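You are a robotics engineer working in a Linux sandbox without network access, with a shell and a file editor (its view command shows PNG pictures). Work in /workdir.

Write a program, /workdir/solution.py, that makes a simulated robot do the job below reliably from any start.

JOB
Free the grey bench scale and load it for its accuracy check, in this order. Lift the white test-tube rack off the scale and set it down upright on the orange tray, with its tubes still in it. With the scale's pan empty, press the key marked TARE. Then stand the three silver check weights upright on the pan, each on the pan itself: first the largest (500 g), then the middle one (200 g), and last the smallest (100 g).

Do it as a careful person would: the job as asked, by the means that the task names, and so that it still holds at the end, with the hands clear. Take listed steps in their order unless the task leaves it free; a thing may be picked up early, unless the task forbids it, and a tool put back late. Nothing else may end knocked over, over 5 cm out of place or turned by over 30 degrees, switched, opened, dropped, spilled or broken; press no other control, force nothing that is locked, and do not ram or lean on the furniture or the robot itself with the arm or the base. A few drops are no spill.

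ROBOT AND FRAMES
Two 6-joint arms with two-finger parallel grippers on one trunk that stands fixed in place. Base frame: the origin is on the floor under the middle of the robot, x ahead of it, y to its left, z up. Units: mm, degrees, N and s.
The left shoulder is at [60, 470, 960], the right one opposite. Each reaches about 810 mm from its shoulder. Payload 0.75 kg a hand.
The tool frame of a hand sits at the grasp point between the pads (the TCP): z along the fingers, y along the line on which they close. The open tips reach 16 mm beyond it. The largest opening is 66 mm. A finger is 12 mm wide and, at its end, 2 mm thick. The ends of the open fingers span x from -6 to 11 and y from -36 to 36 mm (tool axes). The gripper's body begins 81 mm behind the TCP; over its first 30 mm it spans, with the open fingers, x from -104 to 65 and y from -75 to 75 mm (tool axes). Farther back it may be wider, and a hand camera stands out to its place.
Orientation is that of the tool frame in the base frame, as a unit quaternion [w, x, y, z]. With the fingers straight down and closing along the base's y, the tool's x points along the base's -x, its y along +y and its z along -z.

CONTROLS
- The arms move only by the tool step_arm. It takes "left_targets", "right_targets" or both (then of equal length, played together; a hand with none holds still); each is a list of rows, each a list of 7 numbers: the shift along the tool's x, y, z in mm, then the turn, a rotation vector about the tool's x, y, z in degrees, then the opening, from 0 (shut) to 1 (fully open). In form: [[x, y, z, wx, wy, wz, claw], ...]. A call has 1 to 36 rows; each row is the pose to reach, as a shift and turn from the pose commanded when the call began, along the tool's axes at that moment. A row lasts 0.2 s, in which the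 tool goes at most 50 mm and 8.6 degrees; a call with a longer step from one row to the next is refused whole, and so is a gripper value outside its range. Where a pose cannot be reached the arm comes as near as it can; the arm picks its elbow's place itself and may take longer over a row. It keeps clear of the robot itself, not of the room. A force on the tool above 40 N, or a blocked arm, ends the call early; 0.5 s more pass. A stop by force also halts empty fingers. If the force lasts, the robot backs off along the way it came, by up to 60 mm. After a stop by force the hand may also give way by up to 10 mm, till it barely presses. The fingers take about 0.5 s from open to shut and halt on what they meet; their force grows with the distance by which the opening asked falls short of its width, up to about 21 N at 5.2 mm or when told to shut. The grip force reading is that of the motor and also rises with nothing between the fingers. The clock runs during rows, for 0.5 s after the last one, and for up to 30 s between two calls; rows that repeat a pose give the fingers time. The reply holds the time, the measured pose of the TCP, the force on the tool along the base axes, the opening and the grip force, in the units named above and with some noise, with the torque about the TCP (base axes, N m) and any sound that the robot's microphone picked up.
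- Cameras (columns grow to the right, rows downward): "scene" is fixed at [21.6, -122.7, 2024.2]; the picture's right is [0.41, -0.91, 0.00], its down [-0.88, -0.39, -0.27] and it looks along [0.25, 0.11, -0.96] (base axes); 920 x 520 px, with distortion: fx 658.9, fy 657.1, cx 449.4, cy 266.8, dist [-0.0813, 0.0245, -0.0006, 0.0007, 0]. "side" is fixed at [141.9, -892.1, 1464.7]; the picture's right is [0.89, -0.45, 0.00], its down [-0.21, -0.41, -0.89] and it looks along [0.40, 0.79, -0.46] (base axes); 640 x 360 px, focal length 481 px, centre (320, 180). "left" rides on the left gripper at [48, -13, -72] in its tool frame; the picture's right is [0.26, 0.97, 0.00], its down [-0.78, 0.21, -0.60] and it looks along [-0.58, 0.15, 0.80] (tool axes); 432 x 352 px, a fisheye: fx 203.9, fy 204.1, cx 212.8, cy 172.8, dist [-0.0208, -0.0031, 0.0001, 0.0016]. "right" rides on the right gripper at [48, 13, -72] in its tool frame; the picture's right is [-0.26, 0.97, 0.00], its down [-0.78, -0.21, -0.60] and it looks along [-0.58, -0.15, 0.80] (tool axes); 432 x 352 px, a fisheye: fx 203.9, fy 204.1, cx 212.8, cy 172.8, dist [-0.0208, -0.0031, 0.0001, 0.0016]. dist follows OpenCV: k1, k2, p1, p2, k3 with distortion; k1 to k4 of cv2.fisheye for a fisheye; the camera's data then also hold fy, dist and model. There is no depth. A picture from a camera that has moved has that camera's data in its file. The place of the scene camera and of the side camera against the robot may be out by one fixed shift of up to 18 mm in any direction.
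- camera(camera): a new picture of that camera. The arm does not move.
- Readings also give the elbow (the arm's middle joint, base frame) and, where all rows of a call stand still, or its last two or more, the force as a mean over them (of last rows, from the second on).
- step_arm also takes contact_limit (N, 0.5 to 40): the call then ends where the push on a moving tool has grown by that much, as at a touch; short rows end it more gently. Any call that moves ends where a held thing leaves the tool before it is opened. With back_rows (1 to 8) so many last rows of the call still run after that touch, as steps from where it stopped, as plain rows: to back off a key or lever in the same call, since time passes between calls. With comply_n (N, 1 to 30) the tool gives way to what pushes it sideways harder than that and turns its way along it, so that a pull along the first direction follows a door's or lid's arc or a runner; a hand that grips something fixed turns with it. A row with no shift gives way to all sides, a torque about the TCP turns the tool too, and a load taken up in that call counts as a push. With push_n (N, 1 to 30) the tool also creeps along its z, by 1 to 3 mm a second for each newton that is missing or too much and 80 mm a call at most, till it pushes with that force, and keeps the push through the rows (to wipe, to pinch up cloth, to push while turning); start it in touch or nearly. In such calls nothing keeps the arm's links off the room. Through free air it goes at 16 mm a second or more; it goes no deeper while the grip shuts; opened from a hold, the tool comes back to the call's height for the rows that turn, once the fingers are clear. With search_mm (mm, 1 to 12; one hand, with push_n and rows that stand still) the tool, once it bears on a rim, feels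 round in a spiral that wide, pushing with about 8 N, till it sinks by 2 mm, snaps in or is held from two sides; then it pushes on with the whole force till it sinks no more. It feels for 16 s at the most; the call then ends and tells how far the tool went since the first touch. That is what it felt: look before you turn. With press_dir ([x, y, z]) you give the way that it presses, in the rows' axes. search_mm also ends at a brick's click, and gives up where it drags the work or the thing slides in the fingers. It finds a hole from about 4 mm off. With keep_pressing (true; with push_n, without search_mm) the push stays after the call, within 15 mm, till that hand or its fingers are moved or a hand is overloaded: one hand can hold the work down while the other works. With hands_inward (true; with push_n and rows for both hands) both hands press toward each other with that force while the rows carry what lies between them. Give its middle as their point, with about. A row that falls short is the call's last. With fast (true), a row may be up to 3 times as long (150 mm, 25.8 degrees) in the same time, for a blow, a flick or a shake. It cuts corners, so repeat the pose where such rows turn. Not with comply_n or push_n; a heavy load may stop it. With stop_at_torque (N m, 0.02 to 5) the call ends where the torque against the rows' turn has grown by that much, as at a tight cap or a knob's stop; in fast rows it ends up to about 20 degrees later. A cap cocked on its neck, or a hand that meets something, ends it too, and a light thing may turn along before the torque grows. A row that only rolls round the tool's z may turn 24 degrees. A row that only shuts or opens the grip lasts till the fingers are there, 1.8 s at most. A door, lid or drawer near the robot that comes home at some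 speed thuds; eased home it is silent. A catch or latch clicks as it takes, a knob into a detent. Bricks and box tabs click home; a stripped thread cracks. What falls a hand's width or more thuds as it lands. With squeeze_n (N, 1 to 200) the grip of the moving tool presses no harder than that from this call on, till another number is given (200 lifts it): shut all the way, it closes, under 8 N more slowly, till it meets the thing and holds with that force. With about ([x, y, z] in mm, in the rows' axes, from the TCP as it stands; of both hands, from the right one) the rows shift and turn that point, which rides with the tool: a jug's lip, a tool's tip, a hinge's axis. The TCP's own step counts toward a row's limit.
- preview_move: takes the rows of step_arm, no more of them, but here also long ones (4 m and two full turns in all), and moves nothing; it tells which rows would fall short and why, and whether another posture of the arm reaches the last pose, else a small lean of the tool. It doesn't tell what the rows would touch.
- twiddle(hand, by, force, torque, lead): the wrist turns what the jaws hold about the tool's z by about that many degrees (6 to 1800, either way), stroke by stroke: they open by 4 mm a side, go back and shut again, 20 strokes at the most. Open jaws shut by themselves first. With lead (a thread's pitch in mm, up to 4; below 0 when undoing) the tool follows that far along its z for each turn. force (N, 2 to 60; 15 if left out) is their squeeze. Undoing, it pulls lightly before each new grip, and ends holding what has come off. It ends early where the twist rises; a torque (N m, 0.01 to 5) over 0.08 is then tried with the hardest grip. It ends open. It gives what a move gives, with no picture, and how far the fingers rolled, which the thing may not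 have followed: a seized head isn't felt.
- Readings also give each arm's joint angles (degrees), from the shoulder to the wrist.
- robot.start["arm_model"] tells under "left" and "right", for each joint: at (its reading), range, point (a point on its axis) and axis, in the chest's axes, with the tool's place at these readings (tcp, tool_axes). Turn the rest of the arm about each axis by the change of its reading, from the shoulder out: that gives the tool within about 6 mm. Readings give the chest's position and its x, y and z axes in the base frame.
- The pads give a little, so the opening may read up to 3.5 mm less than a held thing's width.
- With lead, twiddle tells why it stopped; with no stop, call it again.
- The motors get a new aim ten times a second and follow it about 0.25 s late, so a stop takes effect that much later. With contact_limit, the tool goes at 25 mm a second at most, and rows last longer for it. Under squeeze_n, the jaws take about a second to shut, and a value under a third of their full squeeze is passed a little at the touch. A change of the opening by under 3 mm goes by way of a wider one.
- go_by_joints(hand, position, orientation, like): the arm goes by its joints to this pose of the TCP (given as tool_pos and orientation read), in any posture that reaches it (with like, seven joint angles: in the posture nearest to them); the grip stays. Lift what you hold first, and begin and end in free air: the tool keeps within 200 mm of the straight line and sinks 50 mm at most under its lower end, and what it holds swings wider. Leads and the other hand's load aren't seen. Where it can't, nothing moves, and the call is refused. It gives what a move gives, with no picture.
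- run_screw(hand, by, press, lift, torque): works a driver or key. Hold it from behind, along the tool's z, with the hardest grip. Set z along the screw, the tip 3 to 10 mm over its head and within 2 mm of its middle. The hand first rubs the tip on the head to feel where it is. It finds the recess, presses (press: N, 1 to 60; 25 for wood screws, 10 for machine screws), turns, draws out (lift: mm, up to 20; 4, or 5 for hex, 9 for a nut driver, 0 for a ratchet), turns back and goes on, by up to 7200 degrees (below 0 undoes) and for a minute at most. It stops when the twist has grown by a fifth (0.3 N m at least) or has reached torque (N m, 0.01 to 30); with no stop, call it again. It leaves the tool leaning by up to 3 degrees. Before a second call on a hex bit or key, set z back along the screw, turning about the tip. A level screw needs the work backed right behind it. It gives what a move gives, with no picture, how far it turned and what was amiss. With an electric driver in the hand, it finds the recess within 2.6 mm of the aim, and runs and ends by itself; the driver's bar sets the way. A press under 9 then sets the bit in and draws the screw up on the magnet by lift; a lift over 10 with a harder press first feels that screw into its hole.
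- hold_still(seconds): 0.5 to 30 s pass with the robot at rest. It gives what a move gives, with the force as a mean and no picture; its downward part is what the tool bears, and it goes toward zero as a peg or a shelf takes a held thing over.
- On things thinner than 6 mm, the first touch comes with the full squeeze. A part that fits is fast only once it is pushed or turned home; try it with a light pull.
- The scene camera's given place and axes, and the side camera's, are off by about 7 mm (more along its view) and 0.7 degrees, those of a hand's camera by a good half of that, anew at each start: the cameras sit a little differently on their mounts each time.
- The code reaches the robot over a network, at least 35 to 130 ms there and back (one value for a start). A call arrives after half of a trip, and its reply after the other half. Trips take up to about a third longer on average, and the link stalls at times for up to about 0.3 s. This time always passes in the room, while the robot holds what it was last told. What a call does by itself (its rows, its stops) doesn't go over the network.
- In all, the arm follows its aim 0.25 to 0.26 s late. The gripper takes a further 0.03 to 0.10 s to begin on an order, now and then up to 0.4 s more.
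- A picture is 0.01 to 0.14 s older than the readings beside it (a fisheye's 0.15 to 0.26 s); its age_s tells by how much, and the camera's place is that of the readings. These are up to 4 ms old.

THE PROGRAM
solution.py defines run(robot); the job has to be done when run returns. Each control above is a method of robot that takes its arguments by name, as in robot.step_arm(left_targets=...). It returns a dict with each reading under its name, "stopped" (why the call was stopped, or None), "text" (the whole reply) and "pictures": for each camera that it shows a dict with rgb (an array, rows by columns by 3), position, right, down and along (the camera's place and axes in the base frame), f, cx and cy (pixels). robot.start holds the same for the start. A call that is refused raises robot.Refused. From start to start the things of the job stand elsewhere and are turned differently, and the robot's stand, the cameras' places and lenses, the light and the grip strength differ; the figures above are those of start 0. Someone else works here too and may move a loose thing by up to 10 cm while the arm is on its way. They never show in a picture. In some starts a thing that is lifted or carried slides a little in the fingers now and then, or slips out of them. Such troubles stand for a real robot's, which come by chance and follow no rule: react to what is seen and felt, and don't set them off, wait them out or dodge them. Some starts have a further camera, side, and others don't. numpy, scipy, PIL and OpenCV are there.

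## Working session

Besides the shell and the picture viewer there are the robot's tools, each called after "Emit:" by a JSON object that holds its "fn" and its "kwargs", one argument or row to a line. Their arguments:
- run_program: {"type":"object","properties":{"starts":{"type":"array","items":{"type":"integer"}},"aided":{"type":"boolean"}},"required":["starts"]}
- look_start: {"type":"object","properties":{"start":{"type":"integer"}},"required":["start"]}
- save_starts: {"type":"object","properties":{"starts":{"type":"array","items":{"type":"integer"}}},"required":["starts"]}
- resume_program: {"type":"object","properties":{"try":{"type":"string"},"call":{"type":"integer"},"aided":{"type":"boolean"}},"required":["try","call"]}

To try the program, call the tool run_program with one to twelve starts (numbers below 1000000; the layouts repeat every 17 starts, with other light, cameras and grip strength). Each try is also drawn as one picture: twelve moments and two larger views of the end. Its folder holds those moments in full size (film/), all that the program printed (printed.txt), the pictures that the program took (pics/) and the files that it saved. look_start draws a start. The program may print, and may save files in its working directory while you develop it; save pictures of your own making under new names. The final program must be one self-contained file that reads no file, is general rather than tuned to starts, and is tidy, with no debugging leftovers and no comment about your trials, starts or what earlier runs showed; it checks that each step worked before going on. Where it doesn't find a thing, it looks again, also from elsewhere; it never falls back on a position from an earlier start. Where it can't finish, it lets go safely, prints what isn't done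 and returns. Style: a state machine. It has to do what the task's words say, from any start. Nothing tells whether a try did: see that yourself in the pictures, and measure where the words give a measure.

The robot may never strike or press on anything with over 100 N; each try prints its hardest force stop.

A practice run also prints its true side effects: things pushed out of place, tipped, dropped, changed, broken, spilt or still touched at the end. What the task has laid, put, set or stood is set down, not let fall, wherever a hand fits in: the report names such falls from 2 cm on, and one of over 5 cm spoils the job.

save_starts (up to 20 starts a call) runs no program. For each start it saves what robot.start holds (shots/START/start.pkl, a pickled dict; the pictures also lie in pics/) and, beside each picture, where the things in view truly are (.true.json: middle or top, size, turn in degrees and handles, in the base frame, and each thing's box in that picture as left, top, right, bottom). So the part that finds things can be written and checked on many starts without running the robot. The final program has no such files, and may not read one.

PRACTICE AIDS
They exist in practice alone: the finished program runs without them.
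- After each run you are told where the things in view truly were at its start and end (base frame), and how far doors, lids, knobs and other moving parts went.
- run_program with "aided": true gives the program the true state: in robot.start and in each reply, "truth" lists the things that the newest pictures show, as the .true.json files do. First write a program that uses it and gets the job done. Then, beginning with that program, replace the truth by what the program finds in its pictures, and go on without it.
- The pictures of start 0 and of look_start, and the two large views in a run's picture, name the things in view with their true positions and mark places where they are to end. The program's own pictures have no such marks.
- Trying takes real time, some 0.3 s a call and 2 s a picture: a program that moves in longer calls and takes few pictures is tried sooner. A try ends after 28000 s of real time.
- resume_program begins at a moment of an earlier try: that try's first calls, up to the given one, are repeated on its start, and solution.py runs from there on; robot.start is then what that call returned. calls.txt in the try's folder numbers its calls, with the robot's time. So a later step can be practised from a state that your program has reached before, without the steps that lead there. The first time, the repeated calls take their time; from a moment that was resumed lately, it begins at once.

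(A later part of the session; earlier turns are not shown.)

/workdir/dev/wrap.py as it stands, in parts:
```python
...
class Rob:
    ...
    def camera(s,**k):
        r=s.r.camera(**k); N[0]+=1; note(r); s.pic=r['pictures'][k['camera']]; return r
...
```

```bash
cd /workdir; cat solution.py; ls dev/parts; wc -l dev/parts/*; cat dev/parts/r_job.py
```

```text
def run(robot):
    r = robot.camera(camera="scene")
    print(r["clock"], r["right_tool_pos"], r["right_grip_width"])
    for t in r["truth"]:
        if "weight" in t["name"]: print(t["name"], t.get("middle"), t.get("turn"))
a_base.py
b_fingers.py
c_rack.py
d_arm.py
e_hand.py
m_plan.py
n_room.py
o_find.py
p_moves.py
r_job.py
   251 dev/parts/a_base.py
    58 dev/parts/b_fingers.py
   187 dev/parts/c_rack.py
    51 dev/parts/d_arm.py
   200 dev/parts/e_hand.py
   140 dev/parts/m_plan.py
   132 dev/parts/n_room.py
   234 dev/parts/o_find.py
   215 dev/parts/p_moves.py
   602 dev/parts/r_job.py
  2070 total


# ---------------------------------------------------------------- the job

PINCHED_WIDTH = 42.5
TUBE_WIDTH = 34.5  # fingers that shut closer than this have slipped off the rack onto a tube
EMPTY_WIDTH = 5.0
EXACT = [3, 3, 1.5, 0.6, 0.6, 0.8]  # spreads of poses that the hands learn from
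ONLY_LEVEL = [500, 500, 1.5, 0.6, 0.6, 100]
MAX_TROUBLES = 12  # in any one step of the job
MAX_STATES = 300


class Job:
    """The state machine. Each state is a method that gives the next one, or raises Trouble."""

    def __init__(self, robot):
        self.link = Link(robot)
        self.hands = [Hand(self.link, name) for name in ("left", "right")]
        self.room = Room()
        self.scene_error = None  # how far the scene camera's stated height is out
        self.backdrop = None  # the scene camera's view before the last load was taken up
        self.fallen = {}  # for each thing that has left a hand unbidden, the pose in which it was last held
        self.misses = []  # weights that a hand did not find where they had seemed to be
        self.tubes, self.tubes_lost = None, 0  # the rack's cells that held tubes at first, and how many no longer do
        self.pinch = None  # the grip on the rack while it is held
        self.goal = self.places = None  # where the load is to go, and where else it might
        self.placed = set()  # the things that a hand has set down, and has not taken up since
        self.tared = self.post_sought = False
        self.troubles = 0

    def run(self):
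        state = self.survey
        for _ in range(MAX_STATES):
            try:
                state = state()
            except (Trouble, ValueError) as trouble:
                print(f"{state.__name__}: {trouble}")
                self.troubles += 1
                state = self.recover
            if state == self.finish or self.troubles >= MAX_TROUBLES:
                break
        self.finish()

    def left_to_do(self):
        """The steps that are not done, in their order."""
        steps = {"rack": "rack" in self.placed and self.room.rack_on_tray(), "tare": self.tared}
        steps |= {size: size in self.placed and self.room.on_pan(size) for size in WEIGHTS}
        return [step for step, done in steps.items() if not done]

    def note_fallen(self, name, place):
        """Forgets where a thing is, except that it was last near a place."""
        self.fallen[name] = place
        self.placed.discard(name)
        self.room.weights.pop(name, None)
        if name == "rack":
            self.room.rack = None

    def note_placed(self, name):
        self.placed.add(name)
        self.fallen.pop(name, None)
        self.troubles = max(self.troubles - MAX_TROUBLES // 2, 0)

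    # -- moving about

    @property
    def holder(self):
        return next((hand for hand in self.hands if hand.load), None)

    def other(self, hand):
        return self.hands[hand is self.hands[0]]

    def go(self, hand, goal, speed=200, without=()):
        """Moves a hand to a stance, round the things and the other hand."""
        solids = self.room.solids((*without, hand.load and hand.load.name))
        solids += [block_planes(self.other(hand).tool, *block) for block in (*HAND_BLOCKS, FINGER_BLOCK)]
        (hand.carry if hand.load else hand.follow)(route(hand, goal, solids, self.room.hazard), speed)

    def park(self, hand):
        """Takes an empty hand out to its own side."""
        rest = from_polar(hand, np.array([280, 85 * np.sign(hand.base[1]), 1170, 0, 15, 0]))
        if not hand.load and gap(hand.tool, rest)[0] > 60:
            self.go(hand, rest)
            hand.grip(FULL_OPENING)

    def travel(self, hand, goal, speed=200, without=()):
        self.park(self.other(hand))
        self.go(hand, goal, speed, without)

    def look_at(self, hands, place, distance, heading=0, zoom=1):
        """Brings one of some hands to see a place; gives the hand and its view."""
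        hand, tool = plan_look(hands, self.room, place, distance, heading)
        hand.grip(FULL_OPENING)
        self.travel(hand, tool)
        return hand, hand.look(zoom)

    def let_go(self, hand, distance):
        """Opens the fingers and draws them back."""
        hand.load = None
        hand.grip(hand.opening)
        hand.move(hand.tool @ shift(0, 0, -distance), 50)

    def back_off(self, hand):
        """Frees a hand whose fingers are set for work, by drawing it back along them."""
        if hand.claw < 1:
            with contextlib.suppress(Trouble):
                self.let_go(hand, 60)

    def empty_hands(self):
        """Sets down what is held, in its refuge if that can be reached, and takes the hands away."""
        for hand in self.hands:
            if hand.load:
                with contextlib.suppress(Trouble, ValueError):
                    self.go(hand, shift(0, 0, 20) @ hand.load.refuge @ inverse(hand.load.held), 80)
                with contextlib.suppress(Trouble):
                    hand.lower(hand.tool, 240)
            self.back_off(hand)
            with contextlib.suppress(Trouble, ValueError):
                self.park(hand)

    # -- looking over the bench

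    def scene_view(self):
        """The scene camera's view, less what a hand with a load hides of it."""
        view = View(self.link.picture("scene"), zoom=2)
        if self.scene_error is None:
            tray = locate_tray(view, [20, 20, 20, 0.01, 0.01, 5], self.room.tray)
            self.scene_error = None if tray is None else tray[2, 3] - TRAY_RIM
        view.pose = shift(0, 0, -(self.scene_error or 0)) @ view.pose
        if self.holder:
            self.holder.hide_in(view)
        return view

    def views(self, names):
        """Pictures of the bench: from the scene camera, then from the hands, first of where the named things were."""
        for hand in self.hands:
            self.park(hand)
        yield self.scene_view()
        yield self.scene_view()
        last_seen = {"rack": self.room.rack} | self.room.weights | self.fallen
        places = [last_seen[name][:3, 3] for name in sorted(names) if last_seen.get(name) is not None]
        x, y = (480, 0) if self.room.pan is None else self.room.pan[:2, 3]
        sweep = [(x + ahead, y + aside, BENCH + 30) for aside in (-290, 290, -480, 520) for ahead in (-90, 100)]
        for place in [*places, (x, y, PAN_TOP), *sweep]:
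            try:
                view = self.look_at(self.hands, place, 260, zoom=2)[1]
            except Trouble:
                continue
            yield view

    def see_scale(self, view):
        """Notes the scale and the bench's edge, which stay where they are; tells whether they are known."""
        room = self.room
        if room.pan is None:
            pan = locate_scale(view, shift(450, 0, PAN_TOP + KEY[2, 3]), WHOLE_BENCH, LEVEL)
            room.pan = None if pan is None else level(*pan[:2, 3], PAN_TOP, yaw_of(pan))
        if room.pan is not None and room.front is None:
            room.front = locate_front(view, room.pan)
        return room.front is not None

    def see_tray(self, view):
        """Notes the tray. One that the rack hides counts as seen while the rack stands within it."""
        room, hand = self.room, self.holder
        rack = hand.tool @ hand.load.held if hand else room.rack
        view.hide(block_points(*SCALE_BLOCK), room.pan, 0)
        if rack is not None:
            view.hide(block_points(*TUBES_BLOCK), rack, 6 if hand else 0)
        tray = locate_tray(view, LEVEL, room.tray)
        if tray is not None:
            room.tray = on_bench(tray)
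        return tray is not None or not hand and room.rack_on_tray()

    def see_rack(self, view):
        """Notes the rack, on the pan or lower down. A pose known from near by is kept if this view agrees with it."""
        room = self.room
        if room.rack is not None:
            rack = sight_rack(view, [levelled(room.rack)], (150, 150))
            if rack is not None and np.less(gap(rack, levelled(room.rack)), (28, 6)).all():
                self.see_tubes(view, rack)
                return True
        decks = PAN_TOP + RACK_HEIGHT, TRAY_FLOOR + RACK_HEIGHT
        rack = sight_rack(view, [shift(*room.pan[:2, 3], z) for z in decks], (300, 750))
        if view.fisheye and "rack" in self.fallen:
            guess = level(*self.fallen["rack"][:2, 3], np.mean(decks), yaw_of(self.fallen["rack"]))
            rack = search_rack(view, guess, guess[:3, 3])
        if rack is not None:
            room.rack = rack
            self.see_tubes(view, rack)
        return rack is not None

    def see_tubes(self, view, rack):
        """Notes the tubes when the scene camera first sees the rack, and from then on whether they are still in it."""
        if not view.fisheye:
            uneven, distinct = cap_signs(view, rack)
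            self.tubes = distinct > 7 if self.tubes is None else self.tubes
            self.tubes_lost = lost_tubes(self.tubes, uneven, distinct)

    def see_weights(self, view, sizes):
        """Notes those of some weights that a view shows, and gives their names."""
        room, found = self.room, set()

        def seek(frames, misses):
            for size, place in sight_weights(view, frames, misses).items():
                room.weights[size] = place
                view.hide(block_points(*weight_block(size)), place, 0)
                found.add(size)

        near = lattice(np.arange(-14, 15, 2), np.arange(-14, 15, 2), [0]).reshape(-1, 3)
        seek({size: moved(room.weights[size], near) for size in sizes if size in self.placed}, [])
        view.hide(block_points(*TUBES_BLOCK), room.rack, 0)
        for size in room.weights.keys() - sizes:
            view.hide(block_points(*weight_block(size)), room.weights[size], 0)
        seek({size: self.fallen_poses(view, size) for size in sizes if size in self.fallen}, self.misses)
        view.hide(block_points(*SCALE_BLOCK), room.pan, 0)
        standing = moved(np.eye(4), room.bench_points(2.5))
        seek({size: standing for size in sizes if size not in self.placed | found}, self.misses)
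        return found

    def fallen_poses(self, view, size):
        """The poses that a fallen weight may have: on the bench or the pan nearby, where the scene has changed."""
        feet = np.r_[self.room.bench_points(3), self.room.pan_points(3)]
        feet = feet[np.linalg.norm((feet - self.fallen[size][:3, 3])[:, :2], axis=1) < 350]
        if self.backdrop and not view.fisheye:
            change = cv2.blur(np.abs(cv2.GaussianBlur(view.grey - self.backdrop.grey, (0, 0), 1.5)), (11, 11))
            feet = feet[view.sample(change, view.pixels(feet + [0, 0, WEIGHTS[size][0] / 2])) > 8]
        attitudes = np.array([np.eye(4)] + [lying(size, yaw) for yaw in range(0, 360, 15)])
        return moved(attitudes[:, None], feet).reshape(-1, 4, 4)

    # -- the states

    def survey(self):
        """Finds the scale, the rack and the tray."""
        missing = {"scale", "rack", "tray"}
        for view in self.views(missing):
            for name, see in (("scale", self.see_scale), ("rack", self.see_rack), ("tray", self.see_tray)):
                if name in missing and (name == "scale" or "scale" not in missing) and see(view):
                    missing.remove(name)
            if not missing:
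                return self.find_weights
        raise Trouble("not found: " + ", ".join(sorted(missing)))

    def find_weights(self):
        """Looks for all the weights, till those on the pan and the one whose turn it is are found."""
        unseen = list(WEIGHTS)
        missing = WEIGHTS.keys() & {*self.placed, *self.left_to_do()[:1]}
        for view in self.views(missing):
            for size in self.see_weights(view, unseen):
                unseen.remove(size)
                missing.discard(size)
            if not missing:
                if not self.fallen and not view.fisheye:
                    self.backdrop = view
                return self.choose
            if not self.post_sought:
                return self.find_post
        for size in self.room.weights.keys() & unseen:
            self.note_fallen(size, self.room.weights[size])
        self.misses.clear()
        raise Trouble("weights not found: " + ", ".join(sorted(missing)))

    def find_post(self):
        """Has a hand look where the frame behind the bench ends, for a weight may stand in the recess beside it."""
        room, self.post_sought = self.room, True
        button = np.array([room.front + BENCH_DEPTH - 34, room.pan[1, 3] - 200, BENCH + 290])
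        hand = min(self.hands, key=lambda hand: abs(hand.shoulder[1] - button[1]))
        if not hand.sightings:
            self.calibrate(hand)
        bearing = polar(hand, shift(*button))[1]
        self.travel(hand, from_polar(hand, np.array([360, bearing, button[2] + 70, 0, 65, 0])))
        room.post = locate_post(hand.look(), button)
        return self.find_weights

    def choose(self):
        """Goes to the first step that is not done."""
        steps = self.left_to_do()
        if not steps:
            return self.finish
        if steps[0] in WEIGHTS:
            return self.take_weight if steps[0] in self.room.weights else self.find_weights
        return self.take_rack if steps[0] == "rack" else self.press_tare

    def sight_scale(self, hand, view):
        """The pose of the TARE key in a hand's view, from which the hand also learns its errors."""
        key = self.room.pan @ KEY
        pan = locate_scale(view, key, (100, 100), [10, 10, 10, 4, 4, 4])
        if pan is None:
            raise Trouble(f"the {hand.name} hand does not see the scale's keys")
        return hand.learn("key" if "scale" in hand.sightings else "scale", pan @ KEY, key, [2, 2, 1.5, 0.6, 1, 0.5])

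    def calibrate(self, hand):
        """Has a hand look at the scale's panel, and so learn where it truly is."""
        middle = apply(self.room.pan @ KEY, [25, 72, 0])
        self.sight_scale(*self.look_at([hand], middle, 210, (0, 40, -40)[self.troubles % 3]))

    def sight_tray(self, hand):
        """Has a hand look at the tray, which the scene camera may see only in part, and learn its errors from it."""
        room, known = self.room, self.room.tray
        _, view = self.look_at([hand], known[:3, 3], 280, (0, 40, -40)[self.troubles % 3])
        tray = locate_tray(view, [10, 10, 10, 4, 4, 4], known)
        self.park(hand)
        if tray is None:
            raise Trouble(f"the {hand.name} hand does not see the tray")
        room.tray = on_bench(tray)
        seen = self.see_tray(self.scene_view())
        if seen and np.greater(gap(room.tray, known), (5, 2)).any():
            raise Trouble("the tray is not where it seemed")
        hand.learn("tray", tray, room.tray, EXACT if seen else ONLY_LEVEL)

    def view_rack(self, hand):
        """A hand's view, less what the other hand hides of it."""
        view, other = hand.look(), self.other(hand)
        if other.load:
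            other.hide_in(view)
        return view

    def pinch_rack(self, hand, grip, refuge):
        """Guides a hand by its pictures onto one end of the rack and shuts it; False if the rack is elsewhere."""
        room, tool, known = self.room, pinch(*grip), self.room.rack
        hand.grip(PINCH_OPENING)
        self.travel(hand, vantage(hand, shift(0, 0, 30) @ known @ tool @ shift(20, 0, -60)))
        for height, lean, rise in ((62, 6, 18), (25, 3, 9)):
            view = self.view_rack(hand)
            rack = locate_rack(view, [room.rack], lean, rise)
            if rack is None:
                rack = search_rack(view, room.rack, hand.tool[:3, 3])
            if rack is None:
                raise Trouble("the rack is no longer where it was")
            if np.greater(gap(rack, room.rack), (35, 9)).any():
                room.rack = rack
                self.troubles += 1
                return False
            if "rack" not in self.fallen:
                rack = hand.learn(f"rack {height}", rack, known, EXACT if gap(rack, known)[0] < 10 else ONLY_LEVEL)
            room.rack = rack
            hand.settle(rack @ tool @ shift(0, 0, -height), 1.5, 40)
        for height in (6, -4, -PINCH_DEPTH):
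            rack = track_rack(self.view_rack(hand), room.rack, hand.tool)
            if rack is None or gap(rack, room.rack)[0] > 12:
                raise Trouble("the rack was lost from sight")
            room.rack = rack
            (hand.settle if height > -PINCH_DEPTH else hand.move)(rack @ tool @ shift(0, 0, -height), speed=35)
        hand.grip(0, 4)
        if abs(hand.width - PINCHED_WIDTH) > 4:
            raise Trouble(f"the fingers shut to {hand.width:.0f} mm, which is not the rack's end")
        self.placed.discard("rack")
        hand.load, self.pinch = Load("rack", RACK_BLOCK, inverse(hand.tool) @ room.rack, refuge), grip
        return True

    def check_rack(self, hand):
        """Sees how the rack lies in the hand now, or hangs on a tube that the fingers have caught; gives the view."""
        if hand.width < EMPTY_WIDTH:
            raise Trouble("the rack is no longer in the hand")
        view, guess = hand.look(), hand.tool @ hand.load.held
        rack = track_rack(view, guess, hand.tool) if hand.width > TUBE_WIDTH else None
        if rack is None:
            rack = search_slipped_rack(view, hand.tool, pinch(*self.pinch) @ shift(0, 0, PINCH_DEPTH))
        if rack is None:
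            rack = sight_rack(self.scene_view(), [shift(*guess[:2, 3], PAN_TOP + RACK_HEIGHT)], (200, 200))
        if rack is None:
            raise Trouble("the rack is not seen in the hand")
        hand.load.held, self.room.rack = inverse(hand.tool) @ rack, rack
        return view

    def lift_rack(self, hand, height):
        """Levels the rack with its deck at a height, and does so again if it has only sagged in the fingers."""
        lifted = level(*self.room.rack[:2, 3], height, yaw_of(self.room.rack))
        hand.settle(lifted @ inverse(hand.load.held), 2.5, 40)
        self.check_rack(hand)
        if hand.width > TUBE_WIDTH:
            hand.settle(lifted @ inverse(hand.load.held), 2.5, 40)

    def take_rack(self):
        """Has the hands that will move the rack learn their errors, then pinches one of its ends and lifts it."""
        legs = plan_rack(self.hands, self.room)
        hand, grip, _ = legs[0]
        if "tray" not in legs[-1][0].sightings:
            self.sight_tray(legs[-1][0])
            return self.take_rack
        if "scale" not in hand.sightings:
            self.calibrate(hand)
            return self.take_rack
        if not self.pinch_rack(hand, grip, levelled(self.room.rack)):
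            return self.take_rack
        self.lift_rack(hand, apply(self.room.rack, block_points(*RACK_BLOCK))[:, 2].max() + 20)
        return self.carry_rack

    def carry_rack(self):
        """Takes the rack to the tray, or to where the other hand can take it over."""
        hand = self.holder
        self.check_rack(hand)
        if hand.width < TUBE_WIDTH and self.room.bears_rack():
            self.let_go(hand, 60)
        elif hand.width < TUBE_WIDTH and gap(self.room.rack, hand.load.refuge)[0] < STAGE:
            self.empty_hands()
        if not hand.load:
            raise Trouble("the fingers held only a tube")
        legs = plan_rack(self.hands, self.room, (hand, self.pinch))
        self.goal, target = legs[-1], legs[0][2]
        if len(legs) == 1:
            self.travel(hand, shift(0, 0, 45) @ target @ inverse(hand.load.held), 100)
            return self.set_rack
        if gap(target, self.room.rack)[0] < 10:
            return self.pass_rack
        self.travel(hand, target @ inverse(hand.load.held), 100)
        return self.carry_rack

    def pass_rack(self):
        """Has the other hand pinch the free end of the rack before the first lets go."""
        giver = self.holder
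        if not self.pinch_rack(*self.goal):
            return self.carry_rack
        self.let_go(giver, 38)
        giver.move(vantage(giver, shift(0, 0, 45) @ giver.tool))
        self.park(giver)
        self.lift_rack(self.holder, PASSING_HEIGHT)
        return self.carry_rack

    def set_rack(self):
        """Centres the rack over the tray by the hand's pictures, and lowers it till the tray bears it."""
        hand, room = self.holder, self.room
        known, bed = room.tray, inverse(room.tray) @ self.goal[2]
        seen = self.see_tray(self.scene_view())
        if np.greater(gap(room.tray, known), (10, 4)).any():
            self.troubles += 1
            return self.carry_rack
        room.tray = known
        for height in (40, 18, 7):
            view = self.check_rack(hand)
            view.hide(block_points(*RACK_BLOCK), room.rack)
            for offsets in ([0], (0, -10, 10)):
                tray = track_tray(view, room.tray, offsets, [6, 6, 2, 0.5, 0.5, 0.7], 1 if seen else 2)[1]
                if tray is not None:
                    room.tray = on_bench(tray)
                    break
            if tray is None and height > 20 and not seen:
                return self.find_tray
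            hand.settle(shift(0, 0, height) @ room.tray @ bed @ inverse(hand.load.held), 1.5, 40)
        if not hand.lower(room.tray @ bed @ inverse(hand.load.held), 17):
            raise Trouble("the tray was not felt under the rack")
        room.rack = hand.tool @ hand.load.held
        self.note_placed("rack")
        self.let_go(hand, 38)
        hand.move(vantage(hand, shift(0, 0, 50) @ hand.tool))
        room.rack = locate_rack(hand.look(), [room.rack], 4.5, 12)
        return self.survey

    def find_tray(self):
        """Holds the rack aside, for the scene camera to see where the tray is now."""
        hand = self.holder
        aside = polar(hand, hand.tool)
        aside[1:3] = aside[1] - 55 * np.sign(hand.base[1]), PASSING_HEIGHT + 10
        self.travel(hand, from_polar(hand, aside), 100)
        self.see_tray(self.scene_view())
        self.troubles += 1
        return self.carry_rack

    def press_tare(self):
        """Presses the key with shut fingers, till it clicks and then till it is firmly home."""
        if any(place[2, 3] > PAN_TOP - 20 for place in self.room.weights.values()):
            raise Trouble("the pan is not empty")
        hand, touch = plan_key(self.hands, self.room)
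        if not hand.sightings:
            self.calibrate(hand)
        self.travel(hand, standing_off(self.room.pan @ KEY @ touch))
        key = self.sight_scale(hand, hand.look())
        hand.grip(0)
        hand.settle(key @ shift(0, 0, 25) @ touch, 2)
        self.link.sounds = ""
        hand.settle(key @ shift(0, 0, 7) @ touch)
        for _ in range(8):
            if "click" not in self.link.sounds:
                hand.move(shift(*-3 * key[:3, 2]) @ hand.tool, 20)
        self.tared = "click" in self.link.sounds
        for _ in range(2 if self.tared else 0):
            hand.move(shift(*-1.5 * key[:3, 2]) @ hand.tool, 20)
            if hand.force @ key[:3, 2] > 10:
                break
        hand.move(standing_off(key @ touch))
        if not self.tared:
            raise Trouble("the TARE key did not click")
        return self.survey

    def reserved(self, size):
        sizes = list(WEIGHTS)
        return reserve(self.hands, self.room, sizes[sizes.index(size) + 1:])

    def take_weight(self):
        """Guides a hand by its pictures round the body of the next weight, and lifts it a little."""
        room, size = self.room, self.left_to_do()[0]
        diameter, known = WEIGHTS[size][0], room.weights[size]
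        plan = plan_weight(self.hands, room, size, self.reserved(size))
        if plan is None and not self.post_sought:
            return self.find_post
        if plan is None:
            self.misses.append((size, known))
            raise Trouble(f"the {size} weight is out of reach")
        hand, tool, _, self.places = plan
        if not hand.sightings:
            self.calibrate(hand)
            return self.take_weight
        grip = inverse(known) @ tool
        hand.grip(girth(size, grip) + PLAY)
        self.travel(hand, standing_off(tool))
        for reach, back in ((27, 35), (9, 0)):
            weight = locate_weight(hand.look(), size, room.weights[size], reach, 0.27)
            if weight is None:
                self.misses.append((size, known))
                raise Trouble(f"the {size} weight is not where it was seen")
            if np.linalg.norm((weight - room.weights[size])[:2, 3]) > 14:
                room.weights[size] = at_rest(moved(weight, [0, 0, known[2, 3] - weight[2, 3]]))
                hand.move(standing_off(tool))
                self.troubles += 1
                return self.take_weight
            room.weights[size] = at_rest(hand.learn(size, weight, known, [3, 3, 2.5, 3, 3, 500]) if back else weight)
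            hand.settle(room.weights[size] @ grip @ shift(0, 0, -back), 1 + back / 35)
        hand.grip(0, 4)
        if not girth(size, grip) - 4 < hand.width < diameter + 2:
            self.misses.append((size, known))
            raise Trouble(f"the fingers shut to {hand.width:.0f} mm, which is not the {size} weight")
        held = inverse(hand.tool) @ room.weights[size]
        held[1, 3] = 0
        self.placed.discard(size)
        hand.load = Load(size, weight_block(size), held, room.weights[size])
        hand.settle(shift(0, 0, 18) @ hand.tool, 5, 40)
        return self.carry_weight

    def check_weight(self, hand):
        """Tells by the fingers' width whether the weight has newly slid down to its knob, and notes it."""
        load = hand.load
        diameter, height = WEIGHTS[load.name]
        if hand.width < EMPTY_WIDTH:
            raise Trouble(f"the {load.name} weight is no longer in the hand")
        slid = hand.width < diameter - 4.5 and girth(load.name, inverse(load.held)) == diameter
        if slid:
            load.held = inverse(hand.tool) @ shift(*apply(hand.tool, PADS) - [0, 0, 0.9 * height + 2])
            if not stands(self.places[0][0]):
                self.places = pan_places(self.room, load.name, self.reserved(load.name))
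        return slid

    def carry_weight(self):
        """Takes the weight to just over the best of its places."""
        hand = self.holder
        size = hand.load.name
        self.check_weight(hand)
        cost, self.goal = plan_spot(hand, self.room, size, inverse(hand.load.held), self.places, 5)
        if cost > 1000:
            raise Trouble(f"there is no room to set the {size} weight down")
        self.travel(hand, shift(0, 0, 36) @ self.goal, 100)
        return self.carry_weight if self.check_weight(hand) else self.set_weight

    def set_weight(self):
        """Lowers the weight till it is borne, which is early if it has slid in the fingers."""
        hand, room = self.holder, self.room
        size = hand.load.name
        hand.settle(shift(0, 0, 32) @ self.goal, 4)
        borne = hand.lower(self.goal, 17)
        if self.check_weight(hand):
            return self.carry_weight
        if not borne:
            raise Trouble(f"nothing was felt under the {size} weight")
        room.weights[size] = at_rest(self.goal @ hand.load.held)
        if room.on_pan(size):
            self.note_placed(size)
        self.let_go(hand, 35)
        hand.move(standing_off(self.goal))
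        return self.survey

    def recover(self):
        """After a trouble: frees the empty hands, and goes on with what is still held."""
        for hand in self.hands:
            if hand.load and hand.width < EMPTY_WIDTH:
                self.note_fallen(hand.load.name, hand.tool @ hand.load.held)
                hand.load = None
            if not hand.load:
                self.back_off(hand)
        if self.holder is None:
            return self.survey
        load = self.holder.load
        load.troubles += 1
        if load.troubles > 3:
            return self.start_over
        self.park(self.other(self.holder))
        return self.carry_rack if load.name == "rack" else self.carry_weight

    def start_over(self):
        """Puts down what is held, to take it anew."""
        self.empty_hands()
        return self.survey

    def finish(self):
        """Leaves the hands empty and out of the way, and tells how the job stands."""
        self.empty_hands()
        words = {"rack": "standing the rack on the tray", "tare": "pressing TARE",
                 **{size: f"standing the {size} weight on the pan" for size in WEIGHTS}}
        undone = [words[step] for step in self.left_to_do()]
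        if self.tubes_lost:
            undone.append(f"keeping the tubes in the rack ({self.tubes_lost} no longer seen there)")
        print("Not done: " + ", ".join(undone) if undone else "The scale is tared and loaded.")


def run(robot):
    Job(robot).run()
```

Emit:
{"fn": "resume_program", "kwargs": {
  "try": "035_start2042",
  "call": 176,
  "aided": true
}}

```text
start 2042: the program crashed; ended at 346 s after 1 calls; force stops 0; side effects: weight is still touched; picture: runs/037_start2042/film.png
truly, at the start (base frame, mm): test-tube rack middle [460.0, -214.0, 997.0], turned 180.0 degrees; orange tray middle [484.0, 168.0, 859.0], turned 94.0 degrees; tare key middle [250.0, -283.0, 902.0], slid to -0.0 (shut 0.0, open 2.0); large check weight middle [398.0, -549.0, 884.0], turned -111.0 degrees; scale pan top [430.0, -214.0, 961.0], turned -90.0 degrees; middle check weight middle [455.0, -481.0, 875.0], turned 35.0 degrees; small check weight middle [294.0, 75.0, 870.0], turned 45.0 degrees; tube cap middle [408.0, -244.0, 1079.0], turned -133.0 degrees; tube cap middle [450.0, -323.0, 1079.0], turned -135.0 degrees; empty tube middle [408.0, -244.0, 1024.0], turned -133.0 degrees; tube cap middle [450.0, -204.0, 1079.0], turned 152.0 degrees; waste tube middle [450.0, -323.0, 1024.0], turned -135.0 degrees; tube cap middle [491.0, -264.0, 1079.0], turned 134.0 degrees; empty tube middle [450.0, -204.0, 1024.0], turned 152.0 degrees; balance tube middle [491.0, -264.0, 1024.0], turned 134.0 degrees; tube cap middle [512.0, -204.0, 1079.0], turned 130.0 degrees
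truly, at the end (base frame, mm): test-tube rack middle [486.0, 167.0, 889.0], turned -86.0 degrees; orange tray middle [484.0, 168.0, 859.0], turned 94.0 degrees; tare key middle [250.0, -283.0, 902.0], slid to -0.0 (shut 0.0, open 2.0); large check weight middle [370.0, -302.0, 996.0], turned -66.0 degrees; scale pan top [430.0, -214.0, 961.0], turned -90.0 degrees; middle check weight middle [455.0, -481.0, 875.0], turned 35.0 degrees; small check weight middle [294.0, 75.0, 870.0], turned 45.0 degrees; bench scale middle [396.0, -214.0, 906.0], turned -90.0 degrees; cell light button middle [608.0, -510.0, 1140.0], slid to -0.0 (shut 0.0, open 2.0); top drawer middle [469.0, -775.0, 736.0], slid to 0.0 (shut 0.0, open 475.0); scale power key middle [250.0, -139.0, 902.0], slid to -0.0 (shut 0.0, open 2.0)
truly, parts that move: tare key slides from 0 (shut) to 2 (open) mm: -0 at the start, -0 to 1.5 on the way, -0 at the end; scale power key slides from 0 (shut) to 2 (open) mm: -0 at the start, -0 to -0 on the way, -0 at the end; monitor power button slides from 0 (shut) to 2 (open) mm: -0 at the start, -0 to -0 on the way, -0 at the end; cell light button slides from 0 (shut) to 2 (open) mm: -0 at the start, -0 to -0 on the way, -0 at the end; top drawer slides from 0 (shut) to 475 (open) mm: 0 at the start, 0 to 0 on the way, 0 at the end; second drawer slides from 0 (shut) to 475 (open) mm: 0 at the start, 0 to 0 on the way, 0 at the end
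Traceback (most recent call last):
  File "solution.py", line 3, in run
    print(r["clock"], r["right_tool_pos"], r["right_grip_width"])
          ~^^^^^^^^^
KeyError: 'clock'
```

```bash
cd /workdir; sed -n 150,205p runs/035_start2042/calls.txt | cut -c1-170; cat runs/035_start2042/printed.txt
```

```text
150 296.7 s step_arm
151 297.9 s step_arm
152 299.1 s step_arm
153 300.3 s step_arm
154 301.9 s step_arm
155 303.9 s step_arm
156 305.3 s step_arm
157 313.3 s step_arm
158 314.3 s step_arm
159 315.9 s step_arm
160 315.9 s camera
161 318.9 s camera
162 324.6 s step_arm
163 331.4 s step_arm
164 331.5 s camera
165 333.9 s step_arm
166 334.9 s step_arm
167 335.9 s step_arm
168 336.9 s step_arm
169 336.9 s camera
170 338.9 s step_arm
171 339.9 s step_arm
172 340.9 s step_arm
173 341.9 s step_arm
174 342.9 s step_arm
175 343.8 s step_arm
176 345.8 s step_arm
177 347.4 s step_arm
178 349.4 s step_arm
179 351.0 s step_arm
180 353.2 s step_arm
181 355.0 s step_arm
182 356.8 s step_arm
183 358.0 s step_arm
184 359.0 s step_arm
185 360.2 s step_arm
186 361.4 s step_arm
187 362.6 s step_arm
188 363.8 s step_arm
189 365.0 s step_arm
190 366.2 s step_arm
191 367.4 s step_arm
192 368.6 s step_arm
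193 369.8 s step_arm
194 371.0 s step_arm
195 372.9 s step_arm
196 375.0 s step_arm
197 376.6 s step_arm
198 382.9 s step_arm
199 384.7 s step_arm
200 384.8 s camera
201 387.8 s camera
202 395.2 s step_arm
203 395.3 s camera
204 401.5 s step_arm
205 401.6 s camera
find_weights: weights not found: large
The scale is tared and loaded.
```

```bash
cd /workdir; cat > solution.py <<'EOF'
def run(robot):
    r = robot.camera(camera="scene")
    s = robot.start
    print(s.get("clock"), s.get("right_tool_pos"), s.get("right_grip_width"), s.get("right_orientation"))
    for t in r["truth"]:
        if "weight" in t["name"]: print(t["name"], t.get("middle"), t.get("turn"))
EOF
```

```text
(no output)
```

Emit:
{"fn": "resume_program", "kwargs": {
  "try": "035_start2042",
  "call": 182,
  "aided": true
}}

```text
start 2042: the program ran to its end; ended at 357 s after 1 calls; force stops 0; side effects: weight is still touched; picture: runs/038_start2042/film.png
truly, at the start (base frame, mm): test-tube rack middle [460.0, -214.0, 997.0], turned 180.0 degrees; orange tray middle [484.0, 168.0, 859.0], turned 94.0 degrees; tare key middle [250.0, -283.0, 902.0], slid to -0.0 (shut 0.0, open 2.0); large check weight middle [398.0, -549.0, 884.0], turned -111.0 degrees; scale pan top [430.0, -214.0, 961.0], turned -90.0 degrees; middle check weight middle [455.0, -481.0, 875.0], turned 35.0 degrees; small check weight middle [294.0, 75.0, 870.0], turned 45.0 degrees; tube cap middle [408.0, -244.0, 1079.0], turned -133.0 degrees; tube cap middle [450.0, -323.0, 1079.0], turned -135.0 degrees; empty tube middle [408.0, -244.0, 1024.0], turned -133.0 degrees; tube cap middle [450.0, -204.0, 1079.0], turned 152.0 degrees; waste tube middle [450.0, -323.0, 1024.0], turned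 -135.0 degrees; tube cap middle [491.0, -264.0, 1079.0], turned 134.0 degrees; empty tube middle [450.0, -204.0, 1024.0], turned 152.0 degrees; balance tube middle [491.0, -264.0, 1024.0], turned 134.0 degrees; tube cap middle [512.0, -204.0, 1079.0], turned 130.0 degrees
truly, at the end (base frame, mm): test-tube rack middle [486.0, 167.0, 889.0], turned -86.0 degrees; orange tray middle [484.0, 168.0, 859.0], turned 94.0 degrees; tare key middle [250.0, -283.0, 902.0], slid to -0.0 (shut 0.0, open 2.0); large check weight middle [370.0, -302.0, 996.0], turned -66.0 degrees; scale pan top [430.0, -214.0, 961.0], turned -90.0 degrees; middle check weight middle [453.0, -323.0, 1024.0], turned 35.0 degrees; small check weight middle [294.0, 75.0, 870.0], turned 45.0 degrees; bench scale middle [396.0, -214.0, 906.0], turned -90.0 degrees; cell light button middle [608.0, -510.0, 1140.0], slid to -0.0 (shut 0.0, open 2.0); scale power key middle [250.0, -139.0, 902.0], slid to -0.0 (shut 0.0, open 2.0); tube cap middle [519.0, 117.0, 971.0], turned -34.0 degrees
truly, parts that move: tare key slides from 0 (shut) to 2 (open) mm: -0 at the start, -0 to -0 on the way, -0 at the end; cell light button slides from 0 (shut) to 2 (open) mm: -0 at the start, -0 to -0 on the way, -0 at the end; top drawer slides from 0 (shut) to 475 (open) mm: 0 at the start, 0 to 0 on the way, 0 at the end; scale power key slides from 0 (shut) to 2 (open) mm: -0 at the start, -0 to -0 on the way, -0 at the end
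356.8 [458.5, -324.6, 1029.3] 26.4 [0.003, 0.0, 0.999, -0.042]
large check weight None None
middle check weight None None
small check weight None None
```

Emit:
{"fn": "resume_program", "kwargs": {
  "try": "035_start2042",
  "call": 197,
  "aided": true
}}

```text
start 2042: the program ran to its end; ended at 377 s after 1 calls; force stops 0; side effects: none; picture: runs/039_start2042/film.png
truly, at the start (base frame, mm): test-tube rack middle [460.0, -214.0, 997.0], turned 180.0 degrees; orange tray middle [484.0, 168.0, 859.0], turned 94.0 degrees; tare key middle [250.0, -283.0, 902.0], slid to -0.0 (shut 0.0, open 2.0); large check weight middle [398.0, -549.0, 884.0], turned -111.0 degrees; scale pan top [430.0, -214.0, 961.0], turned -90.0 degrees; middle check weight middle [455.0, -481.0, 875.0], turned 35.0 degrees; small check weight middle [294.0, 75.0, 870.0], turned 45.0 degrees; tube cap middle [408.0, -244.0, 1079.0], turned -133.0 degrees; tube cap middle [450.0, -323.0, 1079.0], turned -135.0 degrees; empty tube middle [408.0, -244.0, 1024.0], turned -133.0 degrees; tube cap middle [450.0, -204.0, 1079.0], turned 152.0 degrees; waste tube middle [450.0, -323.0, 1024.0], turned -135.0 degrees; tube cap middle [491.0, -264.0, 1079.0], turned 134.0 degrees; empty tube middle [450.0, -204.0, 1024.0], turned 152.0 degrees; balance tube middle [491.0, -264.0, 1024.0], turned 134.0 degrees; tube cap middle [512.0, -204.0, 1079.0], turned 130.0 degrees
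truly, at the end (base frame, mm): test-tube rack middle [486.0, 167.0, 889.0], turned -86.0 degrees; orange tray middle [484.0, 168.0, 859.0], turned 94.0 degrees; tare key middle [250.0, -283.0, 902.0], slid to -0.0 (shut 0.0, open 2.0); large check weight middle [370.0, -302.0, 996.0], turned -66.0 degrees; scale pan top [430.0, -214.0, 961.0], turned -90.0 degrees; middle check weight middle [449.0, -304.0, 987.0], turned 35.0 degrees; small check weight middle [294.0, 75.0, 870.0], turned 45.0 degrees; bench scale middle [396.0, -214.0, 906.0], turned -90.0 degrees; cell light button middle [608.0, -510.0, 1140.0], slid to -0.0 (shut 0.0, open 2.0); scale power key middle [250.0, -139.0, 902.0], slid to -0.0 (shut 0.0, open 2.0); tube cap middle [519.0, 117.0, 971.0], turned -34.0 degrees
truly, parts that move: tare key slides from 0 (shut) to 2 (open) mm: -0 at the start, -0 to -0 on the way, -0 at the end; cell light button slides from 0 (shut) to 2 (open) mm: -0 at the start, -0 to -0 on the way, -0 at the end; scale power key slides from 0 (shut) to 2 (open) mm: -0 at the start, -0 to -0 on the way, -0 at the end
376.6 [453.9, -305.6, 1070.3] 47.4 [0.01, 0.002, 0.999, -0.041]
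large check weight None None
middle check weight None None
small check weight None None
```

Emit:
{"fn": "resume_program", "kwargs": {
  "try": "035_start2042",
  "call": 199,
  "aided": true
}}

```text
start 2042: the program ran to its end; ended at 385 s after 1 calls; force stops 0; side effects: none; picture: runs/040_start2042/film.png
truly, at the start (base frame, mm): test-tube rack middle [460.0, -214.0, 997.0], turned 180.0 degrees; orange tray middle [484.0, 168.0, 859.0], turned 94.0 degrees; tare key middle [250.0, -283.0, 902.0], slid to -0.0 (shut 0.0, open 2.0); large check weight middle [398.0, -549.0, 884.0], turned -111.0 degrees; scale pan top [430.0, -214.0, 961.0], turned -90.0 degrees; middle check weight middle [455.0, -481.0, 875.0], turned 35.0 degrees; small check weight middle [294.0, 75.0, 870.0], turned 45.0 degrees; tube cap middle [408.0, -244.0, 1079.0], turned -133.0 degrees; tube cap middle [450.0, -323.0, 1079.0], turned -135.0 degrees; empty tube middle [408.0, -244.0, 1024.0], turned -133.0 degrees; tube cap middle [450.0, -204.0, 1079.0], turned 152.0 degrees; waste tube middle [450.0, -323.0, 1024.0], turned -135.0 degrees; tube cap middle [491.0, -264.0, 1079.0], turned 134.0 degrees; empty tube middle [450.0, -204.0, 1024.0], turned 152.0 degrees; balance tube middle [491.0, -264.0, 1024.0], turned 134.0 degrees; tube cap middle [512.0, -204.0, 1079.0], turned 130.0 degrees
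truly, at the end (base frame, mm): test-tube rack middle [486.0, 167.0, 889.0], turned -86.0 degrees; orange tray middle [484.0, 168.0, 859.0], turned 94.0 degrees; tare key middle [250.0, -283.0, 902.0], slid to -0.0 (shut 0.0, open 2.0); large check weight middle [402.0, -242.0, 996.0], turned -66.0 degrees; scale pan top [430.0, -214.0, 961.0], turned -90.0 degrees; middle check weight middle [449.0, -304.0, 987.0], turned 35.0 degrees; small check weight middle [294.0, 75.0, 870.0], turned 45.0 degrees
truly, parts that move: tare key slides from 0 (shut) to 2 (open) mm: -0 at the start, -0 to -0 on the way, -0 at the end; cell light button slides from 0 (shut) to 2 (open) mm: -0 at the start, -0 to -0 on the way, -0 at the end; scale power key slides from 0 (shut) to 2 (open) mm: -0 at the start, -0 to -0 on the way, -0 at the end
384.7 [74.9, -744.9, 1167.4] 66.0 [0.069, 0.673, 0.729, -0.105]
large check weight None None
middle check weight None None
small check weight None None
```

```bash
cd /workdir; ls runs/035_start2042/pics | tr '\n' ' ' | cut -c1-3000; sed -n 205,260p runs/035_start2042/calls.txt | tr '\n' ';'
```

```text
000_left.json 000_left.png 000_right.json 000_right.png 000_scene.json 000_scene.png 000_side.json 000_side.png 005_scene.json 005_scene.png 006_scene.json 006_scene.png 010_left.json 010_left.png 014_scene.json 014_scene.png 018_right.json 018_right.png 023_right.json 023_right.png 029_right.json 029_right.png 033_right.json 033_right.png 041_right.json 041_right.png 045_right.json 045_right.png 051_right.json 051_right.png 055_right.json 055_right.png 062_right.json 062_right.png 067_left.json 067_left.png 070_left.json 070_left.png 074_left.json 074_left.png 076_left.json 076_left.png 079_left.json 079_left.png 092_left.json 092_left.png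 094_left.json 094_left.png 100_scene.json 100_scene.png 101_left.json 101_left.png 108_left.json 108_left.png 112_left.json 112_left.png 122_left.json 122_left.png 126_scene.json 126_scene.png 127_scene.json 127_scene.png 129_right.json 129_right.png 144_scene.json 144_scene.png 145_scene.json 145_scene.png 148_right.json 148_right.png 153_right.json 153_right.png 189_scene.json 189_scene.png 190_scene.json 190_scene.png 193_right.json 193_right.png 199_right.json 199_right.png 232_scene.json 232_scene.png 233_scene.json 233_scene.png 235_right.json 235_right.png 237_scene.json 237_scene.png 238_scene.json 238_scene.png 240_right.json 240_right.png 242_right.json 242_right.png 244_right.json 244_right.png 246_right.json 246_right.png 252_left.json 252_left.png 254_left.json 254_left.png 259_right.json 259_right.png 261_right.json 261_right.png 265_left.json 265_left.png 267_left.json 267_left.png 270_scene.json 270_scene.png 271_scene.json 271_scene.png 275_right.json 275_right.png 277_right.json 277_right.png 306_scene.json 306_scene.png 307_scene.json 307_scene.png 311_right.json 311_right.png 313_right.json 313_right.png 349_scene.json 349_scene.png 350_scene.json 350_scene.png 
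205 401.6 s camera;206 403.3 s camera;207 411.8 s step_arm;208 411.9 s camera;209 417.2 s step_arm;210 417.3 s camera;211 421.4 s step_arm;212 421.5 s camera;213 424.4 s step_arm;214 424.5 s camera;215 432.8 s step_arm;216 433.6 s step_arm;217 441.6 s step_arm;218 442.8 s step_arm;219 442.9 s camera;220 446.9 s step_arm;221 447.0 s camera;222 455.2 s step_arm;223 456.0 s step_arm;224 462.0 s step_arm;225 462.1 s camera;226 467.8 s step_arm;227 467.9 s camera;228 474.7 s step_arm;229 482.5 s step_arm;230 482.6 s camera;231 488.4 s step_arm;232 488.4 s camera;233 496.5 s step_arm;234 497.3 s step_arm;235 497.4 s camera;236 499.9 s camera;237 504.8 s step_arm;238 512.8 s step_arm;239 514.0 s step_arm;240 514.0 s camera;241 516.3 s step_arm;242 516.4 s camera;243 518.3 s step_arm;244 519.3 s step_arm;245 520.3 s step_arm;246 521.3 s step_arm;247 523.5 s step_arm;248 525.1 s step_arm;249 526.3 s step_arm;250 528.4 s step_arm;251 529.4 s step_arm;252 530.6 s step_arm;253 531.8 s step_arm;254 533.0 s step_arm;255 534.2 s step_arm;256 535.4 s step_arm;257 536.6 s step_arm;258 537.8 s step_arm;259 539.0 s step_arm;260 540.2 s step_arm;
```

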